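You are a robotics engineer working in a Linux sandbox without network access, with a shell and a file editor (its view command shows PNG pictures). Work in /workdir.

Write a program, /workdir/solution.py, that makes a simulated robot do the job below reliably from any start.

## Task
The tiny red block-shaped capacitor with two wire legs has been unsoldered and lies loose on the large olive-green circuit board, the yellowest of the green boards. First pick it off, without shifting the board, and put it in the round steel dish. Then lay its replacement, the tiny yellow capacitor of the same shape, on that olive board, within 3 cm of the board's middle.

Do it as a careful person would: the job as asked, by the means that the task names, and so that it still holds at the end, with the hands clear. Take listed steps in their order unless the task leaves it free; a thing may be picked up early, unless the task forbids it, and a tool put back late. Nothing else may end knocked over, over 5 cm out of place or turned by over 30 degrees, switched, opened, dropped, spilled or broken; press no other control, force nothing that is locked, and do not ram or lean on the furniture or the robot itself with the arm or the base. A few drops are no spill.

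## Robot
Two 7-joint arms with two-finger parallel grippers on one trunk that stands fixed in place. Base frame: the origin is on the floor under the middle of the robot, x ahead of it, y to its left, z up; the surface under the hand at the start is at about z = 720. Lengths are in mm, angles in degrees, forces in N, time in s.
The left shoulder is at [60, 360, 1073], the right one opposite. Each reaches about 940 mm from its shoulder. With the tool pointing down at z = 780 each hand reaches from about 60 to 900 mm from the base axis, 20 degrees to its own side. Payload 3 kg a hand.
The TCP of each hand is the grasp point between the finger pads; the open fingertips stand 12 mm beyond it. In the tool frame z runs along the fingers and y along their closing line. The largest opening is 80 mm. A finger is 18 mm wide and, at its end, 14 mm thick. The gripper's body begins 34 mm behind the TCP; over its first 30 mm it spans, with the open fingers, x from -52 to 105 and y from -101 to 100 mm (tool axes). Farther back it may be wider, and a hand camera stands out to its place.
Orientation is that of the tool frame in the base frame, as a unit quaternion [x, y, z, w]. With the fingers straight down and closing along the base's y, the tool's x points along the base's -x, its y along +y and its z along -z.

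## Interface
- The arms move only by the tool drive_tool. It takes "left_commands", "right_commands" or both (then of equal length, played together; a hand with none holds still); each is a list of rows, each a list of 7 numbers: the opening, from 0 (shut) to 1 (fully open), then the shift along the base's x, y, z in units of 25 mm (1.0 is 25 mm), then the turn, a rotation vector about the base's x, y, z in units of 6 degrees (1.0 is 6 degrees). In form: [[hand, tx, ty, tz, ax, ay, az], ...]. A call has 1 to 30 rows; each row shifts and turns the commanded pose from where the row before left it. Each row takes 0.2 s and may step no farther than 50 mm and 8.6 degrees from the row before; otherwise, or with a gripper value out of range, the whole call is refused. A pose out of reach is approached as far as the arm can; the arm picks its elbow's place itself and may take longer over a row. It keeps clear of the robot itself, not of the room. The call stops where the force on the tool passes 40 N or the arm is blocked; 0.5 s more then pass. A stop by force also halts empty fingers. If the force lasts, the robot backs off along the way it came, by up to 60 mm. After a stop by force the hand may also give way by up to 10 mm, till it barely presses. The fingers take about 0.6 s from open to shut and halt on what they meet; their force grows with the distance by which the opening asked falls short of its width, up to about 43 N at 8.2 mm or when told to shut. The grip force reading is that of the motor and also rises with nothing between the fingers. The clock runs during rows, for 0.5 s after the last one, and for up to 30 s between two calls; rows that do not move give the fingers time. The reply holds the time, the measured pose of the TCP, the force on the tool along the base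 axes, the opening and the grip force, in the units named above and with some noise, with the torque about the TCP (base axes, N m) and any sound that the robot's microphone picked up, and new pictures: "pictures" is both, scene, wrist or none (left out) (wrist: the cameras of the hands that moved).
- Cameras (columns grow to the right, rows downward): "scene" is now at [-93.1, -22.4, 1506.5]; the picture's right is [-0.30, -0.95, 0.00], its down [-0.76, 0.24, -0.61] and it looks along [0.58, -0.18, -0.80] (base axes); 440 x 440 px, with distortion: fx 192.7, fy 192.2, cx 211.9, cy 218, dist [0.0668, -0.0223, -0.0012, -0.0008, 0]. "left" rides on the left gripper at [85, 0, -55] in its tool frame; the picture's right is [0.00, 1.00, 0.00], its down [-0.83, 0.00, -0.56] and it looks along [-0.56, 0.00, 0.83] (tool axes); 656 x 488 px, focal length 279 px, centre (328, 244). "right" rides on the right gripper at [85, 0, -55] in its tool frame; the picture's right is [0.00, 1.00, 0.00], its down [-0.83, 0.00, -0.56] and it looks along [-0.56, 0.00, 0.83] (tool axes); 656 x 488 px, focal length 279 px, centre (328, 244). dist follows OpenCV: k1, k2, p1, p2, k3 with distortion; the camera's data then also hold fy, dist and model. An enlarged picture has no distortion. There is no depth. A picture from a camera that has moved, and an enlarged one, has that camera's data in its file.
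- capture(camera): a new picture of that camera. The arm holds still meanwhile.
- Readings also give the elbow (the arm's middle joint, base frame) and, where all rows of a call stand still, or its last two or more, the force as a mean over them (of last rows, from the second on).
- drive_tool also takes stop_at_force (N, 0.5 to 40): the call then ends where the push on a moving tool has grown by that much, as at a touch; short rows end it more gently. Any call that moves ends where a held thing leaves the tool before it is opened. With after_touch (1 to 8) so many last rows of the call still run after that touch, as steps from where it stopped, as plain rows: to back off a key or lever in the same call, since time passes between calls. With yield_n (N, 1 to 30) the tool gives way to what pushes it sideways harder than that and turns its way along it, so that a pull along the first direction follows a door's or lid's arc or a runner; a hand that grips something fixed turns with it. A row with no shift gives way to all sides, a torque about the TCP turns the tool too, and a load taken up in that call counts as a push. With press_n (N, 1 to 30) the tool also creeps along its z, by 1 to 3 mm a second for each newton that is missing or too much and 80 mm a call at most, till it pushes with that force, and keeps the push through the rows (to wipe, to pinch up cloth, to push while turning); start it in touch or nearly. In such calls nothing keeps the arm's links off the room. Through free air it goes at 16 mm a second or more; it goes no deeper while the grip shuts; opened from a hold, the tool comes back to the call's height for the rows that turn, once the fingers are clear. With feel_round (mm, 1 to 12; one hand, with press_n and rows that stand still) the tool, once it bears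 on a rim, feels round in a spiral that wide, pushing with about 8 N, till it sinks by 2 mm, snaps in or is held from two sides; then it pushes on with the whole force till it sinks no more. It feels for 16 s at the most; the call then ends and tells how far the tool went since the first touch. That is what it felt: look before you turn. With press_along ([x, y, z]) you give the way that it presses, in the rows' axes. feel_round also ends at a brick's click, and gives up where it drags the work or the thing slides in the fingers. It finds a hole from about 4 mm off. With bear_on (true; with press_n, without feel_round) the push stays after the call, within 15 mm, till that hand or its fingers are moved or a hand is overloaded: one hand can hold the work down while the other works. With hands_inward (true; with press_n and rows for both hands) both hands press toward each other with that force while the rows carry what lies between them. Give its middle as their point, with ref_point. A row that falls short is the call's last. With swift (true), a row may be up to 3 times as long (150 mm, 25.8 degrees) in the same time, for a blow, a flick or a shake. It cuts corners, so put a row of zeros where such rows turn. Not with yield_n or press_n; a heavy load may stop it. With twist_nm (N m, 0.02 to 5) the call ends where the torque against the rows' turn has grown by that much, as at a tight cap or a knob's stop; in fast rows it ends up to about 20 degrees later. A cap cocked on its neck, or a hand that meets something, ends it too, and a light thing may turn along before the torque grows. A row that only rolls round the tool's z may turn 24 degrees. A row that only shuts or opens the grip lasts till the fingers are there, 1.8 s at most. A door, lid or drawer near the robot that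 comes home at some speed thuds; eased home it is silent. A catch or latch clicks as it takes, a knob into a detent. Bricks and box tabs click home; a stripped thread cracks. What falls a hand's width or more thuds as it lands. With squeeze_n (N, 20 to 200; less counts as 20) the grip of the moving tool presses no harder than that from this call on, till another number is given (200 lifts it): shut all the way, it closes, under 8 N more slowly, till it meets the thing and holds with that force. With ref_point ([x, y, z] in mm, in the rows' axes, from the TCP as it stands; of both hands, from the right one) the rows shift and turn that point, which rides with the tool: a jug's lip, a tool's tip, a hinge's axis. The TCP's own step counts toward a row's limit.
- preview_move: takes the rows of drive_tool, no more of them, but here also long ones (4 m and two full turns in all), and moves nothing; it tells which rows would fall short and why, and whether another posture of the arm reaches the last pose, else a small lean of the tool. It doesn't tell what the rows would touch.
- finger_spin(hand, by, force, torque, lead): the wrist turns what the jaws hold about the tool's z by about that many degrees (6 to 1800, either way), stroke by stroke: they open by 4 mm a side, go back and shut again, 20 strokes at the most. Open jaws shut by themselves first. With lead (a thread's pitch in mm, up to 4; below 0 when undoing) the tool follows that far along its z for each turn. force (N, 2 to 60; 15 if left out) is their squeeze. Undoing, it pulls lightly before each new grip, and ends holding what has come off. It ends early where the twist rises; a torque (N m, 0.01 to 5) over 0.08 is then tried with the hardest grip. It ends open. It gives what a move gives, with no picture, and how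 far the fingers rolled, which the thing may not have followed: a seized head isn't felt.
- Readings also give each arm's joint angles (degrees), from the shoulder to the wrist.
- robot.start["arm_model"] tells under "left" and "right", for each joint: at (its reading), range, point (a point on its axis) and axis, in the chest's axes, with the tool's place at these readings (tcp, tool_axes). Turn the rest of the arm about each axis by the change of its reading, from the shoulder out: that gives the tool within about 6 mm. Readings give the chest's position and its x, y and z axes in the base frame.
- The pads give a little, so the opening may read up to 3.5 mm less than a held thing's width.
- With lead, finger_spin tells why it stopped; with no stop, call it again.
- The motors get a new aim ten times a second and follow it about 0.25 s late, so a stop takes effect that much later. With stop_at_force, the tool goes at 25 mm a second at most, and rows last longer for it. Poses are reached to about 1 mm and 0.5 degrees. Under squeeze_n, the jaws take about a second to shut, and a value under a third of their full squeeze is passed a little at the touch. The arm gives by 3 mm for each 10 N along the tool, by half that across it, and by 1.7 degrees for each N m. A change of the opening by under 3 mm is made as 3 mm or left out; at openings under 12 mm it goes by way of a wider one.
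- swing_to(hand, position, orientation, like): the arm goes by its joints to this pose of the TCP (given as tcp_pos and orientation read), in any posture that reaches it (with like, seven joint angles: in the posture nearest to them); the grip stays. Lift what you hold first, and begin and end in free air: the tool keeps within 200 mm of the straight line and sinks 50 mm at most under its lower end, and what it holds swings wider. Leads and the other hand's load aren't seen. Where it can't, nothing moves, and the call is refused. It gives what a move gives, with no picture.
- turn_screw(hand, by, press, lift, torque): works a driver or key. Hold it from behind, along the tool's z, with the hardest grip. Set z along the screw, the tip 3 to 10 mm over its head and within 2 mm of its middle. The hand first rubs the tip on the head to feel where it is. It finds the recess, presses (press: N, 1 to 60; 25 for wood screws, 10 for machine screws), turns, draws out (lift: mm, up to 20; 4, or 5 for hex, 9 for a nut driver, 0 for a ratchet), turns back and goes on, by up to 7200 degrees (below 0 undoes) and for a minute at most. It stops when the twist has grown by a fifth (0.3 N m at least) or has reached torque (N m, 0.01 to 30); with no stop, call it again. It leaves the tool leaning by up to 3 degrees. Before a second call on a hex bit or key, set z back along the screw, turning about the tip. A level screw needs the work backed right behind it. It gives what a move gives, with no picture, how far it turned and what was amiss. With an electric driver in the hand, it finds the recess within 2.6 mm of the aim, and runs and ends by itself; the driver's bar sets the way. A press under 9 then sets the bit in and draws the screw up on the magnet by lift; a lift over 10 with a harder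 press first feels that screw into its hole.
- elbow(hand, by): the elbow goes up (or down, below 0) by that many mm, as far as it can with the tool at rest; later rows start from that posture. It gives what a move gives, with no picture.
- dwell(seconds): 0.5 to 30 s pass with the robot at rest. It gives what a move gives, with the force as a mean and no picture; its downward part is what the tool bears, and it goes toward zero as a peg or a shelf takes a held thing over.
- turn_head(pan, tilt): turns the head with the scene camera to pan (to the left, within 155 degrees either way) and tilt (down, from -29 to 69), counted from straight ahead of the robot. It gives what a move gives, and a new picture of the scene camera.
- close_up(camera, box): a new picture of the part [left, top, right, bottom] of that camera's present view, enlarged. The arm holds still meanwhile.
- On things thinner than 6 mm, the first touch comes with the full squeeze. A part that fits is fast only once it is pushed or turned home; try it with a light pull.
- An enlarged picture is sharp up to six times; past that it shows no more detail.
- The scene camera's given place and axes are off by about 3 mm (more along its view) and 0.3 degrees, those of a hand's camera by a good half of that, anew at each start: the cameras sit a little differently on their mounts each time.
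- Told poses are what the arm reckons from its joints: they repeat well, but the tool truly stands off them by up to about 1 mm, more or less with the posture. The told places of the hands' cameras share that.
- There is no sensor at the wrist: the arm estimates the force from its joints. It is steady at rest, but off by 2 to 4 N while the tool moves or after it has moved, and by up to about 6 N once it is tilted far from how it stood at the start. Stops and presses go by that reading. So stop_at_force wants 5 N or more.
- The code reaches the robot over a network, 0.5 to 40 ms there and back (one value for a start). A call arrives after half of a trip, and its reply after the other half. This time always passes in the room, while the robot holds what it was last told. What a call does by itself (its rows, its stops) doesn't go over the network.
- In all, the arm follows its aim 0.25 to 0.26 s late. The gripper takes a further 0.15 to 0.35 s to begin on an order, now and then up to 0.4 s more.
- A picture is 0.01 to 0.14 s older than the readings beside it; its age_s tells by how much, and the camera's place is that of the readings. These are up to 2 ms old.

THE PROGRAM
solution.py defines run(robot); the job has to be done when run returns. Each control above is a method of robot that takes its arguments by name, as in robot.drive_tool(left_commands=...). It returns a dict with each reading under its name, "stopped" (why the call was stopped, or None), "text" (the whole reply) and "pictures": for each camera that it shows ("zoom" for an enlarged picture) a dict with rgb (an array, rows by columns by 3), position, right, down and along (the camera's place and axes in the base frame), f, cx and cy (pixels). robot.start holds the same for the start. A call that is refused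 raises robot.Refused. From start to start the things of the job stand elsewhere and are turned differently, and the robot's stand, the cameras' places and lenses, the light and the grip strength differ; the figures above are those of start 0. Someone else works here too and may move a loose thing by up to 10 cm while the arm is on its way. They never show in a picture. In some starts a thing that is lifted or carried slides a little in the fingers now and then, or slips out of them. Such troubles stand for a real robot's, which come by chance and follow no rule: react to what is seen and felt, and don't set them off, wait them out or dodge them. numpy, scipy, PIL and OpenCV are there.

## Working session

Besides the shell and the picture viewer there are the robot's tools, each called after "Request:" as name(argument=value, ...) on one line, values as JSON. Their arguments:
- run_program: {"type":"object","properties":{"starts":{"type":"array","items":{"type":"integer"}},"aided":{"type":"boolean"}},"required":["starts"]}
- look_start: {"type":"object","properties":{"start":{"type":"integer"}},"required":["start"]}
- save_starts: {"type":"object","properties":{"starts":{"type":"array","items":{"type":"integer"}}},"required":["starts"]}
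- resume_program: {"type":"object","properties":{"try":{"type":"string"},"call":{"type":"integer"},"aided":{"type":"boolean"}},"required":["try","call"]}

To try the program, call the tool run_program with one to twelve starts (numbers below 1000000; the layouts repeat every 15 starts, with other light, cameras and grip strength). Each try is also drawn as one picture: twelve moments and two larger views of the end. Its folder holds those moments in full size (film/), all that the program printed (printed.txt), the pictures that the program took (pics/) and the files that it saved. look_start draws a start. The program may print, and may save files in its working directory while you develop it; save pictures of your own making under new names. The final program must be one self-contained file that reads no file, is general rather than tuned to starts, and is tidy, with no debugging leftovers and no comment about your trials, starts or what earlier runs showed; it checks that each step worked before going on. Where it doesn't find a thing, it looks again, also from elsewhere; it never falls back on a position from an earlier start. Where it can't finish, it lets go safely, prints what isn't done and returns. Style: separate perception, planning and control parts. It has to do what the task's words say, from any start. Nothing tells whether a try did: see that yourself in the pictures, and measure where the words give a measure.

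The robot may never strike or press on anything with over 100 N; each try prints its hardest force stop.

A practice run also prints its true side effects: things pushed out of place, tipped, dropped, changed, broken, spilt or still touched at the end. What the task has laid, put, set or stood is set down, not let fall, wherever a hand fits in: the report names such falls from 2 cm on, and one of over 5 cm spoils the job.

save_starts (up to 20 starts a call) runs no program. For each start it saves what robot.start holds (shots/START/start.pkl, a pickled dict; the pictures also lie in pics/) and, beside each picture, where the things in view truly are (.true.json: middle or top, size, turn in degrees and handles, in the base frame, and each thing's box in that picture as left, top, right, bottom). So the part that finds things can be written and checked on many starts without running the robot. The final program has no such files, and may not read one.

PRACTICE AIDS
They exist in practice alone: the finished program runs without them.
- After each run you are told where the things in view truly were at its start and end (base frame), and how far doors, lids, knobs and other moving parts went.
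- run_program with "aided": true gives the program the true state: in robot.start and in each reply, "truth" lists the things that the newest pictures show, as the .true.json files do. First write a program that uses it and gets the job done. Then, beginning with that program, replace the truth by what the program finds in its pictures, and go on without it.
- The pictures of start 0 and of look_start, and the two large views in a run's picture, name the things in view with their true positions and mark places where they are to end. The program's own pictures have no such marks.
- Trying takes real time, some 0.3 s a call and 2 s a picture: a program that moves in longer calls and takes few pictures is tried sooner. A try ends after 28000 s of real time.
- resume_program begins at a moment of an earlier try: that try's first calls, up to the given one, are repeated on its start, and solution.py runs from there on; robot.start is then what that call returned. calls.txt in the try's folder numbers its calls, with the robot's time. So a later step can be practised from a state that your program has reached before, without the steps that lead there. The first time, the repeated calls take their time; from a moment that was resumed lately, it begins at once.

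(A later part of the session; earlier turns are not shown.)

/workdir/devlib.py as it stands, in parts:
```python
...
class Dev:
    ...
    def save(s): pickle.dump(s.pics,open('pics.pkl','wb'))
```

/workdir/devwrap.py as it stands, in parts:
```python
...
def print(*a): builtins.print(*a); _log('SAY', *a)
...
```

Request:
run_program(starts=[600006,615009,630021,645003,660011])

```text
start 600006: the program ran to its end; ended at 136 s after 109 calls; force stops 0; side effects: none; picture: runs/022_start600006/film.png
truly, at the start (base frame, mm): red film capacitor middle [813.0, -5.0, 759.0], turned -90.0 degrees; steel parts dish middle [425.0, -387.0, 741.0], turned 43.0 degrees; new yellow film capacitor middle [481.0, 135.0, 724.0], turned 179.0 degrees; olive power supply board middle [853.0, -9.0, 738.0], turned -101.0 degrees; cut-off white plug middle [656.0, -255.0, 727.0], turned -118.0 degrees; black remote control middle [628.0, -375.0, 729.0], turned -8.0 degrees; black iron plug middle [734.0, -386.0, 743.0], turned -90.0 degrees; long screwdriver middle [901.0, 74.0, 730.0], turned -35.0 degrees; red strip switch middle [727.0, -428.0, 751.0], turned to -12.0 degrees (shut -12.0, open 12.0); red handle housing middle [618.0, -3.0, 730.0], turned -89.0 degrees; cream wire offcut middle [658.0, -15.0, 733.0]; small clear cup middle [788.0, -257.0, 730.0], turned -48.0 degrees; slate capacitor middle [754.0, -97.0, 744.0], turned 132.0 degrees; small grey capacitor middle [825.0, 35.0, 759.0], turned -121.0 degrees; tiny blue sensor board middle [685.0, -26.0, 724.0], turned -40.0 degrees; amplifier board middle [861.0, -374.0, 767.0], turned -99.0 degrees
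truly, at the end (base frame, mm): red film capacitor middle [443.0, -399.0, 738.0], turned 55.0 degrees; steel parts dish middle [425.0, -387.0, 741.0], turned 43.0 degrees; new yellow film capacitor middle [853.0, -11.0, 759.0], turned 24.0 degrees; olive power supply board middle [853.0, -9.0, 738.0], turned -101.0 degrees; blackened glass fuse middle [426.0, -373.0, 737.0], turned 73.0 degrees; small flux brush middle [606.0, -731.0, 724.0], turned -88.0 degrees; black remote control middle [628.0, -375.0, 729.0], turned -8.0 degrees; flux tin lid middle [660.0, -730.0, 739.0], turned -90.0 degrees; tin of flux paste middle [660.0, -730.0, 730.0], turned -90.0 degrees; black iron plug middle [734.0, -386.0, 743.0], turned -90.0 degrees
truly, parts that move: red strip switch turns from -12 (shut) to 12 (open) degrees: -12 at the start, -12 to -12 on the way, -12 at the end
Done: the red capacitor lies in the dish, the yellow one on the board's middle.

start 615009: the program ran to its end; ended at 149 s after 113 calls; force stops 0; side effects: none; picture: runs/022_start615009/film.png
truly, at the start (base frame, mm): red film capacitor middle [813.0, -5.0, 759.0], turned -90.0 degrees; steel parts dish middle [409.0, -305.0, 741.0], turned -103.0 degrees; olive power supply board middle [853.0, -9.0, 738.0], turned -101.0 degrees; black remote control middle [628.0, -375.0, 729.0], turned -8.0 degrees; cut-off white plug middle [656.0, -255.0, 727.0], turned -118.0 degrees; black iron plug middle [734.0, -385.0, 743.0], turned -90.0 degrees; red strip switch middle [727.0, -427.0, 751.0], turned to -12.0 degrees (shut -12.0, open 12.0); small clear cup middle [788.0, -257.0, 730.0], turned -48.0 degrees; long screwdriver middle [901.0, 75.0, 730.0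], turned -35.0 degrees; amplifier board middle [861.0, -374.0, 767.0], turned -99.0 degrees; long brown button board middle [824.0, -311.0, 726.0], turned -87.0 degrees; small grey capacitor middle [825.0, 35.0, 759.0], turned -121.0 degrees; red handle housing middle [618.0, -3.0, 730.0], turned -89.0 degrees; slate capacitor middle [754.0, -97.0, 744.0], turned 132.0 degrees; cream wire offcut middle [658.0, -15.0, 733.0]; cut jack lead middle [687.0, -2.0, 722.0], turned -90.0 degrees
truly, at the end (base frame, mm): red film capacitor middle [393.0, -308.0, 738.0], turned 86.0 degrees; steel parts dish middle [409.0, -305.0, 741.0], turned -103.0 degrees; new yellow film capacitor middle [850.0, -12.0, 759.0], turned -26.0 degrees; olive power supply board middle [853.0, -9.0, 738.0], turned -101.0 degrees; blackened glass fuse middle [417.0, -317.0, 737.0], turned -73.0 degrees; small flux brush middle [606.0, -730.0, 724.0], turned -88.0 degrees; black remote control middle [628.0, -375.0, 729.0], turned -8.0 degrees; flux tin lid middle [660.0, -730.0, 739.0], turned -90.0 degrees; tin of flux paste middle [660.0, -730.0, 730.0], turned -90.0 degrees; red strip switch middle [727.0, -427.0, 751.0], turned to -12.0 degrees (shut -12.0, open 12.0); black iron plug middle [734.0, -385.0, 743.0], turned -90.0 degrees
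truly, parts that move: red strip switch turns from -12 (shut) to 12 (open) degrees: -12 at the start, -12 to -12 on the way, -12 at the end
Done: the red capacitor lies in the dish, the yellow one on the board's middle.

start 630021: the program ran to its end; ended at 137 s after 110 calls; force stops 0; side effects: none; picture: runs/022_start630021/film.png
truly, at the start (base frame, mm): red film capacitor middle [813.0, -5.0, 759.0], turned -90.0 degrees; steel parts dish middle [425.0, -387.0, 741.0], turned 43.0 degrees; olive power supply board middle [853.0, -9.0, 738.0], turned -101.0 degrees; black remote control middle [628.0, -375.0, 729.0], turned -8.0 degrees; cut-off white plug middle [656.0, -255.0, 727.0], turned -118.0 degrees; black iron plug middle [734.0, -385.0, 743.0], turned -90.0 degrees; red strip switch middle [727.0, -427.0, 751.0], turned to -12.0 degrees (shut -12.0, open 12.0); long screwdriver middle [901.0, 75.0, 730.0], turned -35.0 degrees; small grey capacitor middle [825.0, 35.0, 759.0], turned -121.0 degrees; small clear cup middle [788.0, -257.0, 730.0], turned -48.0 degrees; jack lead's cut tail middle [675.0, 19.0, 721.0]; cream wire offcut middle [658.0, -15.0, 733.0]; red handle housing middle [618.0, -3.0, 730.0], turned -89.0 degrees; cut jack lead middle [687.0, -2.0, 722.0], turned -90.0 degrees; amplifier board middle [861.0, -374.0, 767.0], turned -99.0 degrees; red speaker wire middle [824.0, -303.0, 723.0]
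truly, at the end (base frame, mm): red film capacitor middle [445.0, -401.0, 738.0], turned 70.0 degrees; steel parts dish middle [425.0, -387.0, 741.0], turned 43.0 degrees; new yellow film capacitor middle [849.0, -9.0, 759.0], turned 26.0 degrees; olive power supply board middle [853.0, -9.0, 738.0], turned -101.0 degrees; blackened glass fuse middle [426.0, -373.0, 737.0], turned 73.0 degrees; small flux brush middle [606.0, -730.0, 724.0], turned -88.0 degrees; black remote control middle [628.0, -375.0, 729.0], turned -8.0 degrees; flux tin lid middle [660.0, -730.0, 739.0], turned -90.0 degrees; tin of flux paste middle [660.0, -730.0, 730.0], turned -90.0 degrees; black iron plug middle [734.0, -385.0, 743.0], turned -90.0 degrees
truly, parts that move: red strip switch turns from -12 (shut) to 12 (open) degrees: -12 at the start, -12 to -12 on the way, -12 at the end
Done: the red capacitor lies in the dish, the yellow one on the board's middle.

start 645003: the program ran to its end; ended at 138 s after 108 calls; force stops 0; side effects: none; picture: runs/022_start645003/film.png
truly, at the start (base frame, mm): red film capacitor middle [763.0, -5.0, 759.0], turned -90.0 degrees; steel parts dish middle [421.0, -152.0, 741.0], turned -103.0 degrees; new yellow film capacitor middle [306.0, 184.0, 724.0], turned 76.0 degrees; olive power supply board middle [803.0, -9.0, 738.0], turned -101.0 degrees; cut-off white plug middle [606.0, -255.0, 727.0], turned -118.0 degrees; black iron plug middle [684.0, -386.0, 743.0], turned -90.0 degrees; small clear cup middle [738.0, -257.0, 730.0], turned -48.0 degrees; black remote control middle [578.0, -375.0, 729.0], turned -8.0 degrees; slate capacitor middle [704.0, -97.0, 744.0], turned 132.0 degrees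; red strip switch middle [677.0, -428.0, 751.0], turned to -12.0 degrees (shut -12.0, open 12.0); red speaker wire middle [774.0, -303.0, 723.0]; long brown button board middle [774.0, -311.0, 726.0], turned -87.0 degrees; amplifier board middle [811.0, -374.0, 767.0], turned -99.0 degrees; fat black capacitor middle [773.0, -123.0, 747.0], turned 87.0 degrees; black cable offcut middle [799.0, -265.0, 728.0]; bent shield plate middle [809.0, -281.0, 731.0], turned -90.0 degrees
truly, at the end (base frame, mm): red film capacitor middle [398.0, -160.0, 738.0], turned 20.0 degrees; steel parts dish middle [421.0, -152.0, 741.0], turned -103.0 degrees; new yellow film capacitor middle [810.0, -6.0, 759.0], turned -155.0 degrees; olive power supply board middle [803.0, -9.0, 738.0], turned -101.0 degrees; small flux brush middle [556.0, -731.0, 724.0], turned -88.0 degrees; flux tin lid middle [610.0, -730.0, 739.0], turned -90.0 degrees; black remote control middle [578.0, -375.0, 729.0], turned -8.0 degrees; tin of flux paste middle [610.0, -730.0, 730.0], turned -90.0 degrees; red strip switch middle [677.0, -428.0, 751.0], turned to -12.0 degrees (shut -12.0, open 12.0); black iron plug middle [684.0, -386.0, 743.0], turned -90.0 degrees
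truly, parts that move: red strip switch turns from -12 (shut) to 12 (open) degrees: -12 at the start, -12 to -12 on the way, -12 at the end
Done: the red capacitor lies in the dish, the yellow one on the board's middle.

start 660011: the program ran to its end; ended at 151 s after 112 calls; force stops 0; side effects: none; picture: runs/022_start660011/film.png
truly, at the start (base frame, mm): red film capacitor middle [713.0, -5.0, 759.0], turned -90.0 degrees; steel parts dish middle [303.0, -205.0, 741.0], turned -39.0 degrees; new yellow film capacitor middle [232.0, -5.0, 724.0], turned -32.0 degrees; olive power supply board middle [753.0, -9.0, 738.0], turned -101.0 degrees; long screwdriver middle [801.0, 74.0, 730.0], turned -35.0 degrees; small grey capacitor middle [725.0, 35.0, 759.0], turned -121.0 degrees; jack lead's cut tail middle [575.0, 18.0, 721.0]; cut jack lead middle [587.0, -2.0, 722.0], turned -90.0 degrees; cream wire offcut middle [558.0, -15.0, 733.0]; cut-off white plug middle [556.0, -255.0, 727.0], turned -118.0 degrees; red handle housing middle [518.0, -3.0, 730.0], turned -89.0 degrees; tiny blue sensor board middle [585.0, -26.0, 724.0], turned -40.0 degrees; blue disc capacitor middle [815.0, 19.0, 758.0], turned 74.0 degrees; round mini speaker middle [839.0, 79.0, 740.0], turned -90.0 degrees; black remote control middle [528.0, -375.0, 729.0], turned -8.0 degrees; small black capacitor middle [760.0, -69.0, 759.0], turned 134.0 degrees
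truly, at the end (base frame, mm): steel parts dish middle [303.0, -205.0, 741.0], turned -39.0 degrees; new yellow film capacitor middle [749.0, -6.0, 759.0], turned -29.0 degrees; olive power supply board middle [753.0, -9.0, 738.0], turned -101.0 degrees; small flux brush middle [506.0, -731.0, 724.0], turned -88.0 degrees; flux tin lid middle [560.0, -730.0, 739.0], turned -90.0 degrees; black remote control middle [528.0, -375.0, 729.0], turned -8.0 degrees; red strip switch middle [627.0, -428.0, 751.0], turned to -12.0 degrees (shut -12.0, open 12.0); tin of flux paste middle [560.0, -730.0, 730.0], turned -90.0 degrees; black iron plug middle [634.0, -386.0, 743.0], turned -90.0 degrees; block battery middle [600.0, -840.0, 744.0], turned -80.0 degrees; soldering iron rest middle [730.0, -650.0, 753.0], turned -90.0 degrees; cut-off white plug middle [556.0, -255.0, 727.0], turned -118.0 degrees
truly, parts that move: red strip switch turns from -12 (shut) to 12 (open) degrees: -12 at the start, -12 to -12 on the way, -12 at the end
Done: the red capacitor lies in the dish, the yellow one on the board's middle.
```

Request:
run_program(starts=[705000,720001,735002,750004,765005,780007,795008,810010,825012,840013,855014])

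```text
start 705000: the program ran to its end; ended at 145 s after 113 calls; force stops 0; side effects: none; picture: runs/023_start705000/film.png
truly, at the start (base frame, mm): red film capacitor middle [763.0, 45.0, 759.0], turned -90.0 degrees; steel parts dish middle [336.0, -308.0, 741.0], turned -85.0 degrees; olive power supply board middle [803.0, 41.0, 738.0], turned -101.0 degrees; long screwdriver middle [851.0, 124.0, 730.0], turned -35.0 degrees; red handle housing middle [568.0, 47.0, 730.0], turned -89.0 degrees; jack lead's cut tail middle [625.0, 68.0, 721.0]; cream wire offcut middle [608.0, 35.0, 733.0]; cut jack lead middle [637.0, 48.0, 722.0], turned -90.0 degrees; small grey capacitor middle [775.0, 85.0, 759.0], turned -121.0 degrees; blackened glass fuse middle [347.0, -317.0, 737.0], turned -55.0 degrees; tiny blue sensor board middle [635.0, 24.0, 724.0], turned -40.0 degrees; cut-off white plug middle [606.0, -205.0, 727.0], turned -118.0 degrees; black remote control middle [578.0, -325.0, 729.0], turned -8.0 degrees; black iron plug middle [684.0, -336.0, 743.0], turned -90.0 degrees; slate capacitor middle [704.0, -47.0, 744.0], turned 132.0 degrees; red strip switch middle [677.0, -378.0, 751.0], turned to -12.0 degrees (shut -12.0, open 12.0)
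truly, at the end (base frame, mm): red film capacitor middle [341.0, -279.0, 738.0], turned -100.0 degrees; steel parts dish middle [336.0, -308.0, 741.0], turned -85.0 degrees; new yellow film capacitor middle [799.0, 41.0, 759.0], turned -8.0 degrees; olive power supply board middle [803.0, 41.0, 738.0], turned -101.0 degrees; small flux brush middle [556.0, -681.0, 724.0], turned -88.0 degrees; flux tin lid middle [610.0, -680.0, 739.0], turned -90.0 degrees; tin of flux paste middle [610.0, -680.0, 730.0], turned -90.0 degrees; blackened glass fuse middle [347.0, -317.0, 737.0], turned -55.0 degrees; black remote control middle [578.0, -325.0, 729.0], turned -8.0 degrees; red strip switch middle [677.0, -378.0, 751.0], turned to -12.0 degrees (shut -12.0, open 12.0); block battery middle [650.0, -790.0, 744.0], turned -80.0 degrees; blue solder sucker middle [575.0, -834.0, 730.0], turned -90.0 degrees; black iron plug middle [684.0, -336.0, 743.0], turned -90.0 degrees
truly, parts that move: red strip switch turns from -12 (shut) to 12 (open) degrees: -12 at the start, -12 to -12 on the way, -12 at the end
Done: the red capacitor lies in the dish, the yellow one on the board's middle.

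start 720001: the program ran to its end; ended at 142 s after 109 calls; force stops 0; side effects: none; picture: runs/023_start720001/film.png
truly, at the start (base frame, mm): red film capacitor middle [763.0, -5.0, 759.0], turned -90.0 degrees; steel parts dish middle [388.0, -332.0, 741.0], turned -39.0 degrees; olive power supply board middle [803.0, -9.0, 738.0], turned -101.0 degrees; long screwdriver middle [851.0, 75.0, 730.0], turned -35.0 degrees; black remote control middle [578.0, -375.0, 729.0], turned -8.0 degrees; cut-off white plug middle [606.0, -255.0, 727.0], turned -118.0 degrees; black iron plug middle [684.0, -385.0, 743.0], turned -90.0 degrees; small grey capacitor middle [775.0, 35.0, 759.0], turned -121.0 degrees; red strip switch middle [677.0, -427.0, 751.0], turned to -12.0 degrees (shut -12.0, open 12.0); jack lead's cut tail middle [625.0, 19.0, 721.0]; cream wire offcut middle [608.0, -15.0, 733.0]; cut jack lead middle [637.0, -2.0, 722.0], turned -90.0 degrees; red handle housing middle [568.0, -3.0, 730.0], turned -89.0 degrees; small clear cup middle [738.0, -257.0, 730.0], turned -48.0 degrees; tiny blue sensor board middle [635.0, -26.0, 724.0], turned -40.0 degrees; amplifier board middle [811.0, -374.0, 767.0], turned -99.0 degrees
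truly, at the end (base frame, mm): red film capacitor middle [383.0, -305.0, 738.0], turned -79.0 degrees; steel parts dish middle [388.0, -332.0, 741.0], turned -39.0 degrees; new yellow film capacitor middle [799.0, -9.0, 759.0], turned 21.0 degrees; olive power supply board middle [803.0, -9.0, 738.0], turned -101.0 degrees; blackened glass fuse middle [402.0, -330.0, 737.0], turned -9.0 degrees; small flux brush middle [556.0, -730.0, 724.0], turned -88.0 degrees; flux tin lid middle [610.0, -730.0, 739.0], turned -90.0 degrees; black remote control middle [578.0, -375.0, 729.0], turned -8.0 degrees; tin of flux paste middle [610.0, -730.0, 730.0], turned -90.0 degrees; red strip switch middle [677.0, -427.0, 751.0], turned to -12.0 degrees (shut -12.0, open 12.0); black iron plug middle [684.0, -385.0, 743.0], turned -90.0 degrees
truly, parts that move: red strip switch turns from -12 (shut) to 12 (open) degrees: -12 at the start, -12 to -12 on the way, -12 at the end
Done: the red capacitor lies in the dish, the yellow one on the board's middle.

start 735002: the program ran to its end; ended at 134 s after 108 calls; force stops 0; side effects: none; picture: runs/023_start735002/film.png
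truly, at the start (base frame, mm): red film capacitor middle [713.0, 45.0, 759.0], turned -90.0 degrees; steel parts dish middle [336.0, 1.0, 741.0], turned 147.0 degrees; olive power supply board middle [753.0, 41.0, 738.0], turned -101.0 degrees; fat black capacitor middle [723.0, -73.0, 747.0], turned 87.0 degrees; small clear cup middle [688.0, -207.0, 730.0], turned -48.0 degrees; slate capacitor middle [654.0, -47.0, 744.0], turned 132.0 degrees; teal disc capacitor middle [754.0, -81.0, 743.0], turned -53.0 degrees; slim navy capacitor middle [778.0, -88.0, 744.0], turned -23.0 degrees; cut-off white plug middle [556.0, -205.0, 727.0], turned -118.0 degrees; black cable offcut middle [749.0, -215.0, 728.0]; big navy capacitor middle [791.0, -103.0, 746.0], turned -28.0 degrees; long television board middle [777.0, -84.0, 732.0], turned -83.0 degrees; small black capacitor middle [760.0, -19.0, 759.0], turned 134.0 degrees; bent shield plate middle [759.0, -231.0, 731.0], turned -90.0 degrees; red speaker wire middle [724.0, -253.0, 723.0]; long brown button board middle [724.0, -261.0, 726.0], turned -87.0 degrees
truly, at the end (base frame, mm): steel parts dish middle [336.0, 1.0, 741.0], turned 147.0 degrees; new yellow film capacitor middle [748.0, 42.0, 759.0], turned -10.0 degrees; olive power supply board middle [754.0, 42.0, 738.0], turned -101.0 degrees; small flux brush middle [506.0, -680.0, 724.0], turned -88.0 degrees; flux tin lid middle [560.0, -680.0, 739.0], turned -90.0 degrees; tin of flux paste middle [560.0, -680.0, 730.0], turned -90.0 degrees; red strip switch middle [627.0, -377.0, 751.0], turned to -12.0 degrees (shut -12.0, open 12.0); black remote control middle [528.0, -325.0, 729.0], turned -8.0 degrees; block battery middle [600.0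, -790.0, 744.0], turned -80.0 degrees; black iron plug middle [634.0, -335.0, 743.0], turned -90.0 degrees; blue solder sucker middle [525.0, -833.0, 730.0], turned -90.0 degrees; soldering iron rest middle [730.0, -600.0, 753.0], turned -90.0 degrees; reel of solder wire middle [686.0, -738.0, 737.0], turned -90.0 degrees; solder sucker release button middle [525.0, -892.0, 743.0], slid to -0.0 (shut 0.0, open 3.0)
truly, parts that move: red strip switch turns from -12 (shut) to 12 (open) degrees: -12 at the start, -12 to -12 on the way, -12 at the end; solder sucker release button slides from 0 (shut) to 3 (open) mm: -0 at the start, -0 to -0 on the way, -0 at the end
Done: the red capacitor lies in the dish, the yellow one on the board's middle.

start 750004: the program ran to its end; ended at 127 s after 108 calls; force stops 0; side effects: none; picture: runs/023_start750004/film.png
truly, at the start (base frame, mm): red film capacitor middle [713.0, 45.0, 759.0], turned -90.0 degrees; steel parts dish middle [349.0, -349.0, 741.0], turned 118.0 degrees; new yellow film capacitor middle [549.0, 221.0, 724.0], turned 94.0 degrees; olive power supply board middle [753.0, 41.0, 738.0], turned -101.0 degrees; red handle housing middle [518.0, 47.0, 730.0], turned -89.0 degrees; cream wire offcut middle [558.0, 35.0, 733.0]; black iron plug middle [634.0, -336.0, 743.0], turned -90.0 degrees; long screwdriver middle [801.0, 124.0, 730.0], turned -35.0 degrees; cut-off white plug middle [556.0, -205.0, 727.0], turned -118.0 degrees; cut jack lead middle [587.0, 48.0, 722.0], turned -90.0 degrees; red strip switch middle [627.0, -378.0, 751.0], turned to -12.0 degrees (shut -12.0, open 12.0); small clear cup middle [688.0, -207.0, 730.0], turned -48.0 degrees;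 black remote control middle [528.0, -325.0, 729.0], turned -8.0 degrees; tiny blue sensor board middle [585.0, 24.0, 724.0], turned -40.0 degrees; amplifier board middle [761.0, -324.0, 767.0], turned -99.0 degrees; small grey capacitor middle [725.0, 85.0, 759.0], turned -121.0 degrees
truly, at the end (base frame, mm): red film capacitor middle [359.0, -324.0, 738.0], turned -113.0 degrees; steel parts dish middle [349.0, -349.0, 741.0], turned 118.0 degrees; new yellow film capacitor middle [753.0, 33.0, 759.0], turned 81.0 degrees; olive power supply board middle [753.0, 41.0, 738.0], turned -101.0 degrees; small flux brush middle [506.0, -681.0, 724.0], turned -88.0 degrees; flux tin lid middle [560.0, -680.0, 739.0], turned -90.0 degrees; tin of flux paste middle [560.0, -680.0, 730.0], turned -90.0 degrees; blackened glass fuse middle [335.0, -345.0, 737.0], turned 148.0 degrees; red strip switch middle [627.0, -378.0, 751.0], turned to -12.0 degrees (shut -12.0, open 12.0); black remote control middle [528.0, -325.0, 729.0], turned -8.0 degrees; block battery middle [600.0, -790.0, 744.0], turned -80.0 degrees; black iron plug middle [634.0, -336.0, 743.0], turned -90.0 degrees; blue solder sucker middle [525.0, -834.0, 730.0], turned -90.0 degrees; soldering iron rest middle [730.0, -600.0, 753.0], turned -90.0 degrees; reel of solder wire middle [686.0, -738.0, 737.0], turned -90.0 degrees; solder sucker release button middle [525.0, -892.0, 743.0], slid to -0.0 (shut 0.0, open 3.0)
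truly, parts that move: red strip switch turns from -12 (shut) to 12 (open) degrees: -12 at the start, -12 to -12 on the way, -12 at the end; solder sucker release button slides from 0 (shut) to 3 (open) mm: -0 at the start, -0 to -0 on the way, -0 at the end
Done: the red capacitor lies in the dish, the yellow one on the board's middle.

start 765005: the program ran to its end; ended at 142 s after 111 calls; force stops 0; side effects: none; picture: runs/023_start765005/film.png
truly, at the start (base frame, mm): red film capacitor middle [763.0, -5.0, 759.0], turned -90.0 degrees; steel parts dish middle [386.0, -320.0, 741.0], turned -174.0 degrees; new yellow film capacitor middle [582.0, 104.0, 724.0], turned 68.0 degrees; olive power supply board middle [803.0, -9.0, 738.0], turned -101.0 degrees; long screwdriver middle [851.0, 75.0, 730.0], turned -35.0 degrees; black remote control middle [578.0, -375.0, 729.0], turned -8.0 degrees; black iron plug middle [684.0, -385.0, 743.0], turned -90.0 degrees; cut-off white plug middle [606.0, -255.0, 727.0], turned -118.0 degrees; small grey capacitor middle [775.0, 35.0, 759.0], turned -121.0 degrees; jack lead's cut tail middle [625.0, 19.0, 721.0]; red strip switch middle [677.0, -427.0, 751.0], turned to -12.0 degrees (shut -12.0, open 12.0); cream wire offcut middle [608.0, -15.0, 733.0]; red handle housing middle [568.0, -3.0, 730.0], turned -89.0 degrees; cut jack lead middle [637.0, -2.0, 722.0], turned -90.0 degrees; tiny blue sensor board middle [635.0, -26.0, 724.0], turned -40.0 degrees; small clear cup middle [738.0, -257.0, 730.0], turned -48.0 degrees
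truly, at the end (base frame, mm): red film capacitor middle [394.0, -299.0, 738.0], turned -109.0 degrees; steel parts dish middle [386.0, -320.0, 741.0], turned -174.0 degrees; new yellow film capacitor middle [809.0, -5.0, 759.0], turned -152.0 degrees; olive power supply board middle [803.0, -9.0, 738.0], turned -101.0 degrees; blackened glass fuse middle [377.0, -331.0, 737.0], turned -144.0 degrees; small flux brush middle [556.0, -730.0, 724.0], turned -88.0 degrees; flux tin lid middle [610.0, -730.0, 739.0], turned -90.0 degrees; black remote control middle [578.0, -375.0, 729.0], turned -8.0 degrees; tin of flux paste middle [610.0, -730.0, 730.0], turned -90.0 degrees; red strip switch middle [677.0, -427.0, 751.0], turned to -12.0 degrees (shut -12.0, open 12.0); black iron plug middle [684.0, -385.0, 743.0], turned -90.0 degrees
truly, parts that move: red strip switch turns from -12 (shut) to 12 (open) degrees: -12 at the start, -12 to -12 on the way, -12 at the end
Done: the red capacitor lies in the dish, the yellow one on the board's middle.

start 780007: the program ran to its end; ended at 125 s after 108 calls; force stops 0; side effects: none; picture: runs/023_start780007/film.png
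truly, at the start (base frame, mm): red film capacitor middle [763.0, 95.0, 759.0], turned -90.0 degrees; steel parts dish middle [370.0, -221.0, 741.0], turned 16.0 degrees; new yellow film capacitor middle [478.0, 155.0, 724.0], turned -29.0 degrees; olive power supply board middle [803.0, 91.0, 738.0], turned -101.0 degrees; black iron plug middle [684.0, -286.0, 743.0], turned -90.0 degrees; red strip switch middle [677.0, -328.0, 751.0], turned to -12.0 degrees (shut -12.0, open 12.0); black remote control middle [578.0, -275.0, 729.0], turned -8.0 degrees; long screwdriver middle [851.0, 174.0, 730.0], turned -35.0 degrees; amplifier board middle [811.0, -274.0, 767.0], turned -99.0 degrees; cut-off white plug middle [606.0, -155.0, 727.0], turned -118.0 degrees; small clear cup middle [738.0, -157.0, 730.0], turned -48.0 degrees; long brown button board middle [774.0, -211.0, 726.0], turned -87.0 degrees; red speaker wire middle [774.0, -203.0, 723.0]; jack lead's cut tail middle [625.0, 118.0, 721.0]; black cable offcut middle [799.0, -165.0, 728.0]; red handle housing middle [568.0, 97.0, 730.0], turned -89.0 degrees
truly, at the end (base frame, mm): red film capacitor middle [379.0, -235.0, 738.0], turned -60.0 degrees; steel parts dish middle [370.0, -221.0, 741.0], turned 16.0 degrees; new yellow film capacitor middle [800.0, 92.0, 759.0], turned -20.0 degrees; olive power supply board middle [803.0, 91.0, 738.0], turned -101.0 degrees; small flux brush middle [556.0, -631.0, 724.0], turned -88.0 degrees; flux tin lid middle [610.0, -630.0, 739.0], turned -90.0 degrees; tin of flux paste middle [610.0, -630.0, 730.0], turned -90.0 degrees; block battery middle [650.0, -740.0, 744.0], turned -80.0 degrees; blue solder sucker middle [575.0, -784.0, 730.0],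 turned -90.0 degrees; solder sucker release button middle [575.0, -842.0, 743.0], slid to -0.0 (shut 0.0, open 3.0); black remote control middle [578.0, -275.0, 729.0], turned -8.0 degrees; red strip switch middle [677.0, -328.0, 751.0], turned to -12.0 degrees (shut -12.0, open 12.0)
truly, parts that move: red strip switch turns from -12 (shut) to 12 (open) degrees: -12 at the start, -12 to -12 on the way, -12 at the end; solder sucker release button slides from 0 (shut) to 3 (open) mm: -0 at the start, -0 to -0 on the way, -0 at the end
Done: the red capacitor lies in the dish, the yellow one on the board's middle.

start 795008: the program ran to its end; ended at 129 s after 108 calls; force stops 0; side effects: none; picture: runs/023_start795008/film.png
truly, at the start (base frame, mm): red film capacitor middle [713.0, -5.0, 759.0], turned -90.0 degrees; steel parts dish middle [370.0, -108.0, 741.0], turned -12.0 degrees; new yellow film capacitor middle [372.0, 188.0, 724.0], turned -105.0 degrees; olive power supply board middle [753.0, -9.0, 738.0], turned -101.0 degrees; black iron plug middle [634.0, -386.0, 743.0], turned -90.0 degrees; cut-off white plug middle [556.0, -255.0, 727.0], turned -118.0 degrees; red strip switch middle [627.0, -428.0, 751.0], turned to -12.0 degrees (shut -12.0, open 12.0); small clear cup middle [688.0, -257.0, 730.0], turned -48.0 degrees; amplifier board middle [761.0, -374.0, 767.0], turned -99.0 degrees; black remote control middle [528.0, -375.0, 729.0], turned -8.0 degrees; red speaker wire middle [724.0, -303.0, 723.0]; long brown button board middle [724.0, -311.0, 726.0], turned -87.0 degrees; black cable offcut middle [749.0, -265.0, 728.0]; long screwdriver middle [801.0, 74.0, 730.0], turned -35.0 degrees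; bent shield plate middle [759.0, -281.0, 731.0], turned -90.0 degrees; red handle housing middle [518.0, -3.0, 730.0], turned -89.0 degrees
truly, at the end (base frame, mm): red film capacitor middle [363.0, -121.0, 738.0], turned -109.0 degrees; steel parts dish middle [370.0, -108.0, 741.0], turned -12.0 degrees; new yellow film capacitor middle [758.0, -8.0, 759.0], turned -168.0 degrees; olive power supply board middle [753.0, -9.0, 738.0], turned -101.0 degrees; small flux brush middle [506.0, -731.0, 724.0], turned -88.0 degrees; flux tin lid middle [560.0, -730.0, 739.0], turned -90.0 degrees; black remote control middle [528.0, -375.0, 729.0], turned -8.0 degrees; red strip switch middle [627.0, -428.0, 751.0], turned to -12.0 degrees (shut -12.0, open 12.0); tin of flux paste middle [560.0, -730.0, 730.0], turned -90.0 degrees; black iron plug middle [634.0, -386.0, 743.0], turned -90.0 degrees; block battery middle [600.0, -840.0, 744.0], turned -80.0 degrees; soldering iron rest middle [730.0, -650.0, 753.0], turned -90.0 degrees; cut-off white plug middle [556.0, -255.0, 727.0], turned -118.0 degrees
truly, parts that move: red strip switch turns from -12 (shut) to 12 (open) degrees: -12 at the start, -12 to -12 on the way, -12 at the end
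Done: the red capacitor lies in the dish, the yellow one on the board's middle.

start 810010: the program ran to its end; ended at 128 s after 109 calls; force stops 0; side effects: none; picture: runs/023_start810010/film.png
truly, at the start (base frame, mm): red film capacitor middle [713.0, -5.0, 759.0], turned -90.0 degrees; steel parts dish middle [380.0, -224.0, 741.0], turned -103.0 degrees; olive power supply board middle [753.0, -9.0, 738.0], turned -101.0 degrees; long screwdriver middle [801.0, 75.0, 730.0], turned -35.0 degrees; black iron plug middle [634.0, -385.0, 743.0], turned -90.0 degrees; red strip switch middle [627.0, -427.0, 751.0], turned to -12.0 degrees (shut -12.0, open 12.0); black remote control middle [528.0, -375.0, 729.0], turned -8.0 degrees; cut-off white plug middle [556.0, -255.0, 727.0], turned -118.0 degrees; small grey capacitor middle [725.0, 35.0, 759.0], turned -121.0 degrees; amplifier board middle [761.0, -374.0, 767.0], turned -99.0 degrees; small clear cup middle [688.0, -257.0, 730.0], turned -48.0 degrees; jack lead's cut tail middle [575.0, 19.0, 721.0]; long brown button board middle [724.0, -311.0, 726.0], turned -87.0 degrees; red speaker wire middle [724.0, -303.0, 723.0]; cut jack lead middle [587.0, -2.0, 722.0], turned -90.0 degrees; black cable offcut middle [749.0, -265.0, 728.0]
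truly, at the end (base frame, mm): red film capacitor middle [368.0, -212.0, 738.0], turned 128.0 degrees; steel parts dish middle [380.0, -224.0, 741.0], turned -103.0 degrees; new yellow film capacitor middle [757.0, -7.0, 759.0], turned -153.0 degrees; olive power supply board middle [753.0, -9.0, 738.0], turned -101.0 degrees; small flux brush middle [506.0, -730.0, 724.0], turned -88.0 degrees; flux tin lid middle [560.0, -730.0, 739.0], turned -90.0 degrees; black remote control middle [528.0, -375.0, 729.0], turned -8.0 degrees; red strip switch middle [627.0, -427.0, 751.0], turned to -12.0 degrees (shut -12.0, open 12.0); tin of flux paste middle [560.0, -730.0, 730.0], turned -90.0 degrees; black iron plug middle [634.0, -385.0, 743.0], turned -90.0 degrees; blackened glass fuse middle [388.0, -236.0, 737.0], turned -73.0 degrees; block battery middle [600.0, -840.0, 744.0], turned -80.0 degrees; soldering iron rest middle [730.0, -650.0, 753.0], turned -90.0 degrees; cut-off white plug middle [556.0, -255.0, 727.0], turned -118.0 degrees
truly, parts that move: red strip switch turns from -12 (shut) to 12 (open) degrees: -12 at the start, -12 to -12 on the way, -12 at the end
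Done: the red capacitor lies in the dish, the yellow one on the board's middle.

start 825012: the program ran to its end; ended at 135 s after 108 calls; force stops 0; side effects: none; picture: runs/023_start825012/film.png
truly, at the start (base frame, mm): red film capacitor middle [813.0, 95.0, 759.0], turned -90.0 degrees; steel parts dish middle [432.0, -197.0, 741.0], turned -76.0 degrees; new yellow film capacitor middle [623.0, 246.0, 724.0], turned -148.0 degrees; olive power supply board middle [853.0, 91.0, 738.0], turned -101.0 degrees; blackened glass fuse middle [444.0, -204.0, 737.0], turned -46.0 degrees; black remote control middle [628.0, -275.0, 729.0], turned -8.0 degrees; cut-off white plug middle [656.0, -155.0, 727.0], turned -118.0 degrees; black iron plug middle [734.0, -286.0, 743.0], turned -90.0 degrees; long screwdriver middle [901.0, 174.0, 730.0], turned -35.0 degrees; red strip switch middle [727.0, -328.0, 751.0], turned to -12.0 degrees (shut -12.0, open 12.0); red handle housing middle [618.0, 97.0, 730.0], turned -89.0 degrees; cream wire offcut middle [658.0, 85.0, 733.0]; small clear cup middle [788.0, -157.0, 730.0], turned -48.0 degrees; cut jack lead middle [687.0, 98.0, 722.0], turned -90.0 degrees; small grey capacitor middle [825.0, 135.0, 759.0], turned -121.0 degrees; slate capacitor middle [754.0, 3.0, 744.0], turned 132.0 degrees
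truly, at the end (base frame, mm): red film capacitor middle [410.0, -193.0, 738.0], turned -10.0 degrees; steel parts dish middle [432.0, -197.0, 741.0], turned -76.0 degrees; new yellow film capacitor middle [846.0, 93.0, 759.0], turned -19.0 degrees; olive power supply board middle [853.0, 91.0, 738.0], turned -101.0 degrees; small flux brush middle [606.0, -631.0, 724.0], turned -88.0 degrees; flux tin lid middle [660.0, -630.0, 739.0], turned -90.0 degrees; tin of flux paste middle [660.0, -630.0, 730.0], turned -90.0 degrees; blue solder sucker middle [625.0, -784.0, 730.0], turned -90.0 degrees; block battery middle [700.0, -740.0, 744.0], turned -80.0 degrees; solder sucker release button middle [625.0, -842.0, 743.0], slid to -0.0 (shut 0.0, open 3.0)
truly, parts that move: red strip switch turns from -12 (shut) to 12 (open) degrees: -12 at the start, -12 to -12 on the way, -12 at the end; solder sucker release button slides from 0 (shut) to 3 (open) mm: -0 at the start, -0 to -0 on the way, -0 at the end
Done: the red capacitor lies in the dish, the yellow one on the board's middle.

start 840013: the program ran to its end; ended at 139 s after 108 calls; force stops 0; side effects: none; picture: runs/023_start840013/film.png
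truly, at the start (base frame, mm): red film capacitor middle [763.0, 45.0, 759.0], turned -90.0 degrees; steel parts dish middle [358.0, -65.0, 741.0], turned 122.0 degrees; new yellow film capacitor middle [281.0, 187.0, 724.0], turned -108.0 degrees; olive power supply board middle [803.0, 41.0, 738.0], turned -101.0 degrees; cut-off white plug middle [606.0, -205.0, 727.0], turned -118.0 degrees; black iron plug middle [684.0, -336.0, 743.0], turned -90.0 degrees; black remote control middle [578.0, -325.0, 729.0], turned -8.0 degrees; small clear cup middle [738.0, -207.0, 730.0], turned -48.0 degrees; red strip switch middle [677.0, -378.0, 751.0], turned to -12.0 degrees (shut -12.0, open 12.0); red speaker wire middle [774.0, -253.0, 723.0]; amplifier board middle [811.0, -324.0, 767.0], turned -99.0 degrees; long brown button board middle [774.0, -261.0, 726.0], turned -87.0 degrees; slate capacitor middle [704.0, -47.0, 744.0], turned 132.0 degrees; black cable offcut middle [799.0, -215.0, 728.0]; bent shield plate middle [809.0, -231.0, 731.0], turned -90.0 degrees; fat black capacitor middle [773.0, -73.0, 747.0], turned 87.0 degrees
truly, at the end (base frame, mm): red film capacitor middle [371.0, -61.0, 738.0], turned 21.0 degrees; steel parts dish middle [358.0, -65.0, 741.0], turned 122.0 degrees; new yellow film capacitor middle [814.0, 37.0, 759.0], turned 151.0 degrees; olive power supply board middle [803.0, 41.0, 738.0], turned -101.0 degrees; small flux brush middle [556.0, -681.0, 724.0], turned -88.0 degrees; flux tin lid middle [610.0, -680.0, 739.0], turned -90.0 degrees; tin of flux paste middle [610.0, -680.0, 730.0], turned -90.0 degrees; black remote control middle [578.0, -325.0, 729.0], turned -8.0 degrees; red strip switch middle [677.0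, -378.0, 751.0], turned to -12.0 degrees (shut -12.0, open 12.0); block battery middle [650.0, -790.0, 744.0], turned -80.0 degrees; blue solder sucker middle [575.0, -834.0, 730.0], turned -90.0 degrees; black iron plug middle [684.0, -336.0, 743.0], turned -90.0 degrees
truly, parts that move: red strip switch turns from -12 (shut) to 12 (open) degrees: -12 at the start, -12 to -12 on the way, -12 at the end
Done: the red capacitor lies in the dish, the yellow one on the board's middle.

start 855014: the program ran to its end; ended at 144 s after 109 calls; force stops 0; side effects: none; picture: runs/023_start855014/film.png
truly, at the start (base frame, mm): red film capacitor middle [713.0, 45.0, 759.0], turned -90.0 degrees; steel parts dish middle [302.0, -37.0, 741.0], turned -17.0 degrees; new yellow film capacitor middle [293.0, 102.0, 724.0], turned -142.0 degrees; olive power supply board middle [753.0, 41.0, 738.0], turned -101.0 degrees; cut-off white plug middle [556.0, -205.0, 727.0], turned -118.0 degrees; black iron plug middle [634.0, -336.0, 743.0], turned -90.0 degrees; black remote control middle [528.0, -325.0, 729.0], turned -8.0 degrees; red strip switch middle [627.0, -378.0, 751.0], turned to -12.0 degrees (shut -12.0, open 12.0); small clear cup middle [688.0, -207.0, 730.0], turned -48.0 degrees; amplifier board middle [761.0, -324.0, 767.0], turned -99.0 degrees; red speaker wire middle [724.0, -253.0, 723.0]; long brown button board middle [724.0, -261.0, 726.0], turned -87.0 degrees; slate capacitor middle [654.0, -47.0, 744.0], turned 132.0 degrees; black cable offcut middle [749.0, -215.0, 728.0]; bent shield plate middle [759.0, -231.0, 731.0], turned -90.0 degrees; fat black capacitor middle [723.0, -73.0, 747.0], turned 87.0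 degrees
truly, at the end (base frame, mm): red film capacitor middle [290.0, -45.0, 738.0], turned -148.0 degrees; steel parts dish middle [302.0, -37.0, 741.0], turned -17.0 degrees; new yellow film capacitor middle [757.0, 39.0, 759.0], turned 155.0 degrees; olive power supply board middle [753.0, 41.0, 738.0], turned -101.0 degrees; small flux brush middle [506.0, -681.0, 724.0], turned -88.0 degrees; flux tin lid middle [560.0, -680.0, 739.0], turned -90.0 degrees; tin of flux paste middle [560.0, -680.0, 730.0], turned -90.0 degrees; red strip switch middle [627.0, -378.0, 751.0], turned to -12.0 degrees (shut -12.0, open 12.0); black remote control middle [528.0, -325.0, 729.0], turned -8.0 degrees; block battery middle [600.0, -790.0, 744.0], turned -80.0 degrees; black iron plug middle [634.0, -336.0, 743.0], turned -90.0 degrees; blue solder sucker middle [525.0, -834.0, 730.0], turned -90.0 degrees; soldering iron rest middle [730.0, -600.0, 753.0], turned -90.0 degrees; reel of solder wire middle [686.0, -738.0, 737.0], turned -90.0 degrees; solder sucker release button middle [525.0, -892.0, 743.0], slid to -0.0 (shut 0.0, open 3.0)
truly, parts that move: red strip switch turns from -12 (shut) to 12 (open) degrees: -12 at the start, -12 to -12 on the way, -12 at the end; solder sucker release button slides from 0 (shut) to 3 (open) mm: -0 at the start, -0 to -0 on the way, -0 at the end
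Done: the red capacitor lies in the dish, the yellow one on the board's middle.
```

```bash
cd /workdir && md5sum solution.py && cat > lastcheck.py <<'EOF'
from glob import glob
from PIL import Image
ims=[]
for d in ['runs/022_start660011','runs/023_start735002']:
    p=sorted(glob(d+'/pics/*.png'))
    ks=[i for i,f in enumerate(p) if 'scene' in f]
    k=ks[2]
    print(d,p[k-2],p[k-1])
    ims.append(Image.open(p[k-2]).convert('RGB'))
W=sum(i.width for i in ims);H=max(i.height for i in ims)
m=Image.new('RGB',(W,H));x=0
for i in ims:
    m.paste(i,(x,0));x+=i.width
m.save('lastcheck.png')
EOF
python3 lastcheck.py; cat runs/022_start660011/printed.txt; echo ---; cat runs/023_start735002/printed.txt
```

```text
f37769e1617248a6320570d6e145ce00  solution.py
runs/022_start660011 runs/022_start660011/pics/073_left.png runs/022_start660011/pics/074_zoom.png
runs/023_start735002 runs/023_start735002/pics/073_left.png runs/023_start735002/pics/074_zoom.png
Done: the red capacitor lies in the dish, the yellow one on the board's middle.
---
Done: the red capacitor lies in the dish, the yellow one on the board's middle.
```

View /workdir/lastcheck.png

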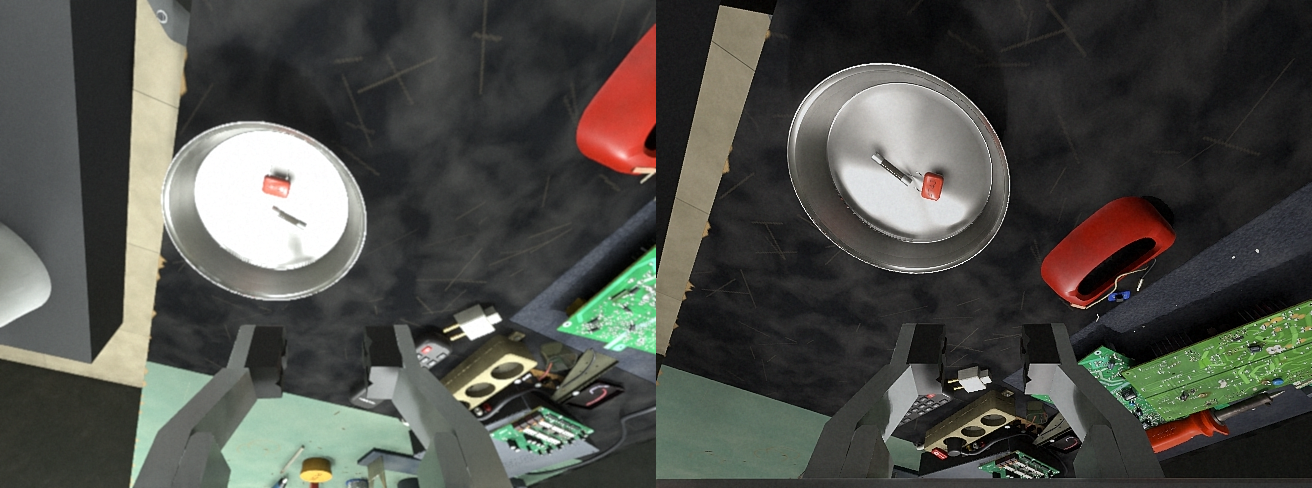

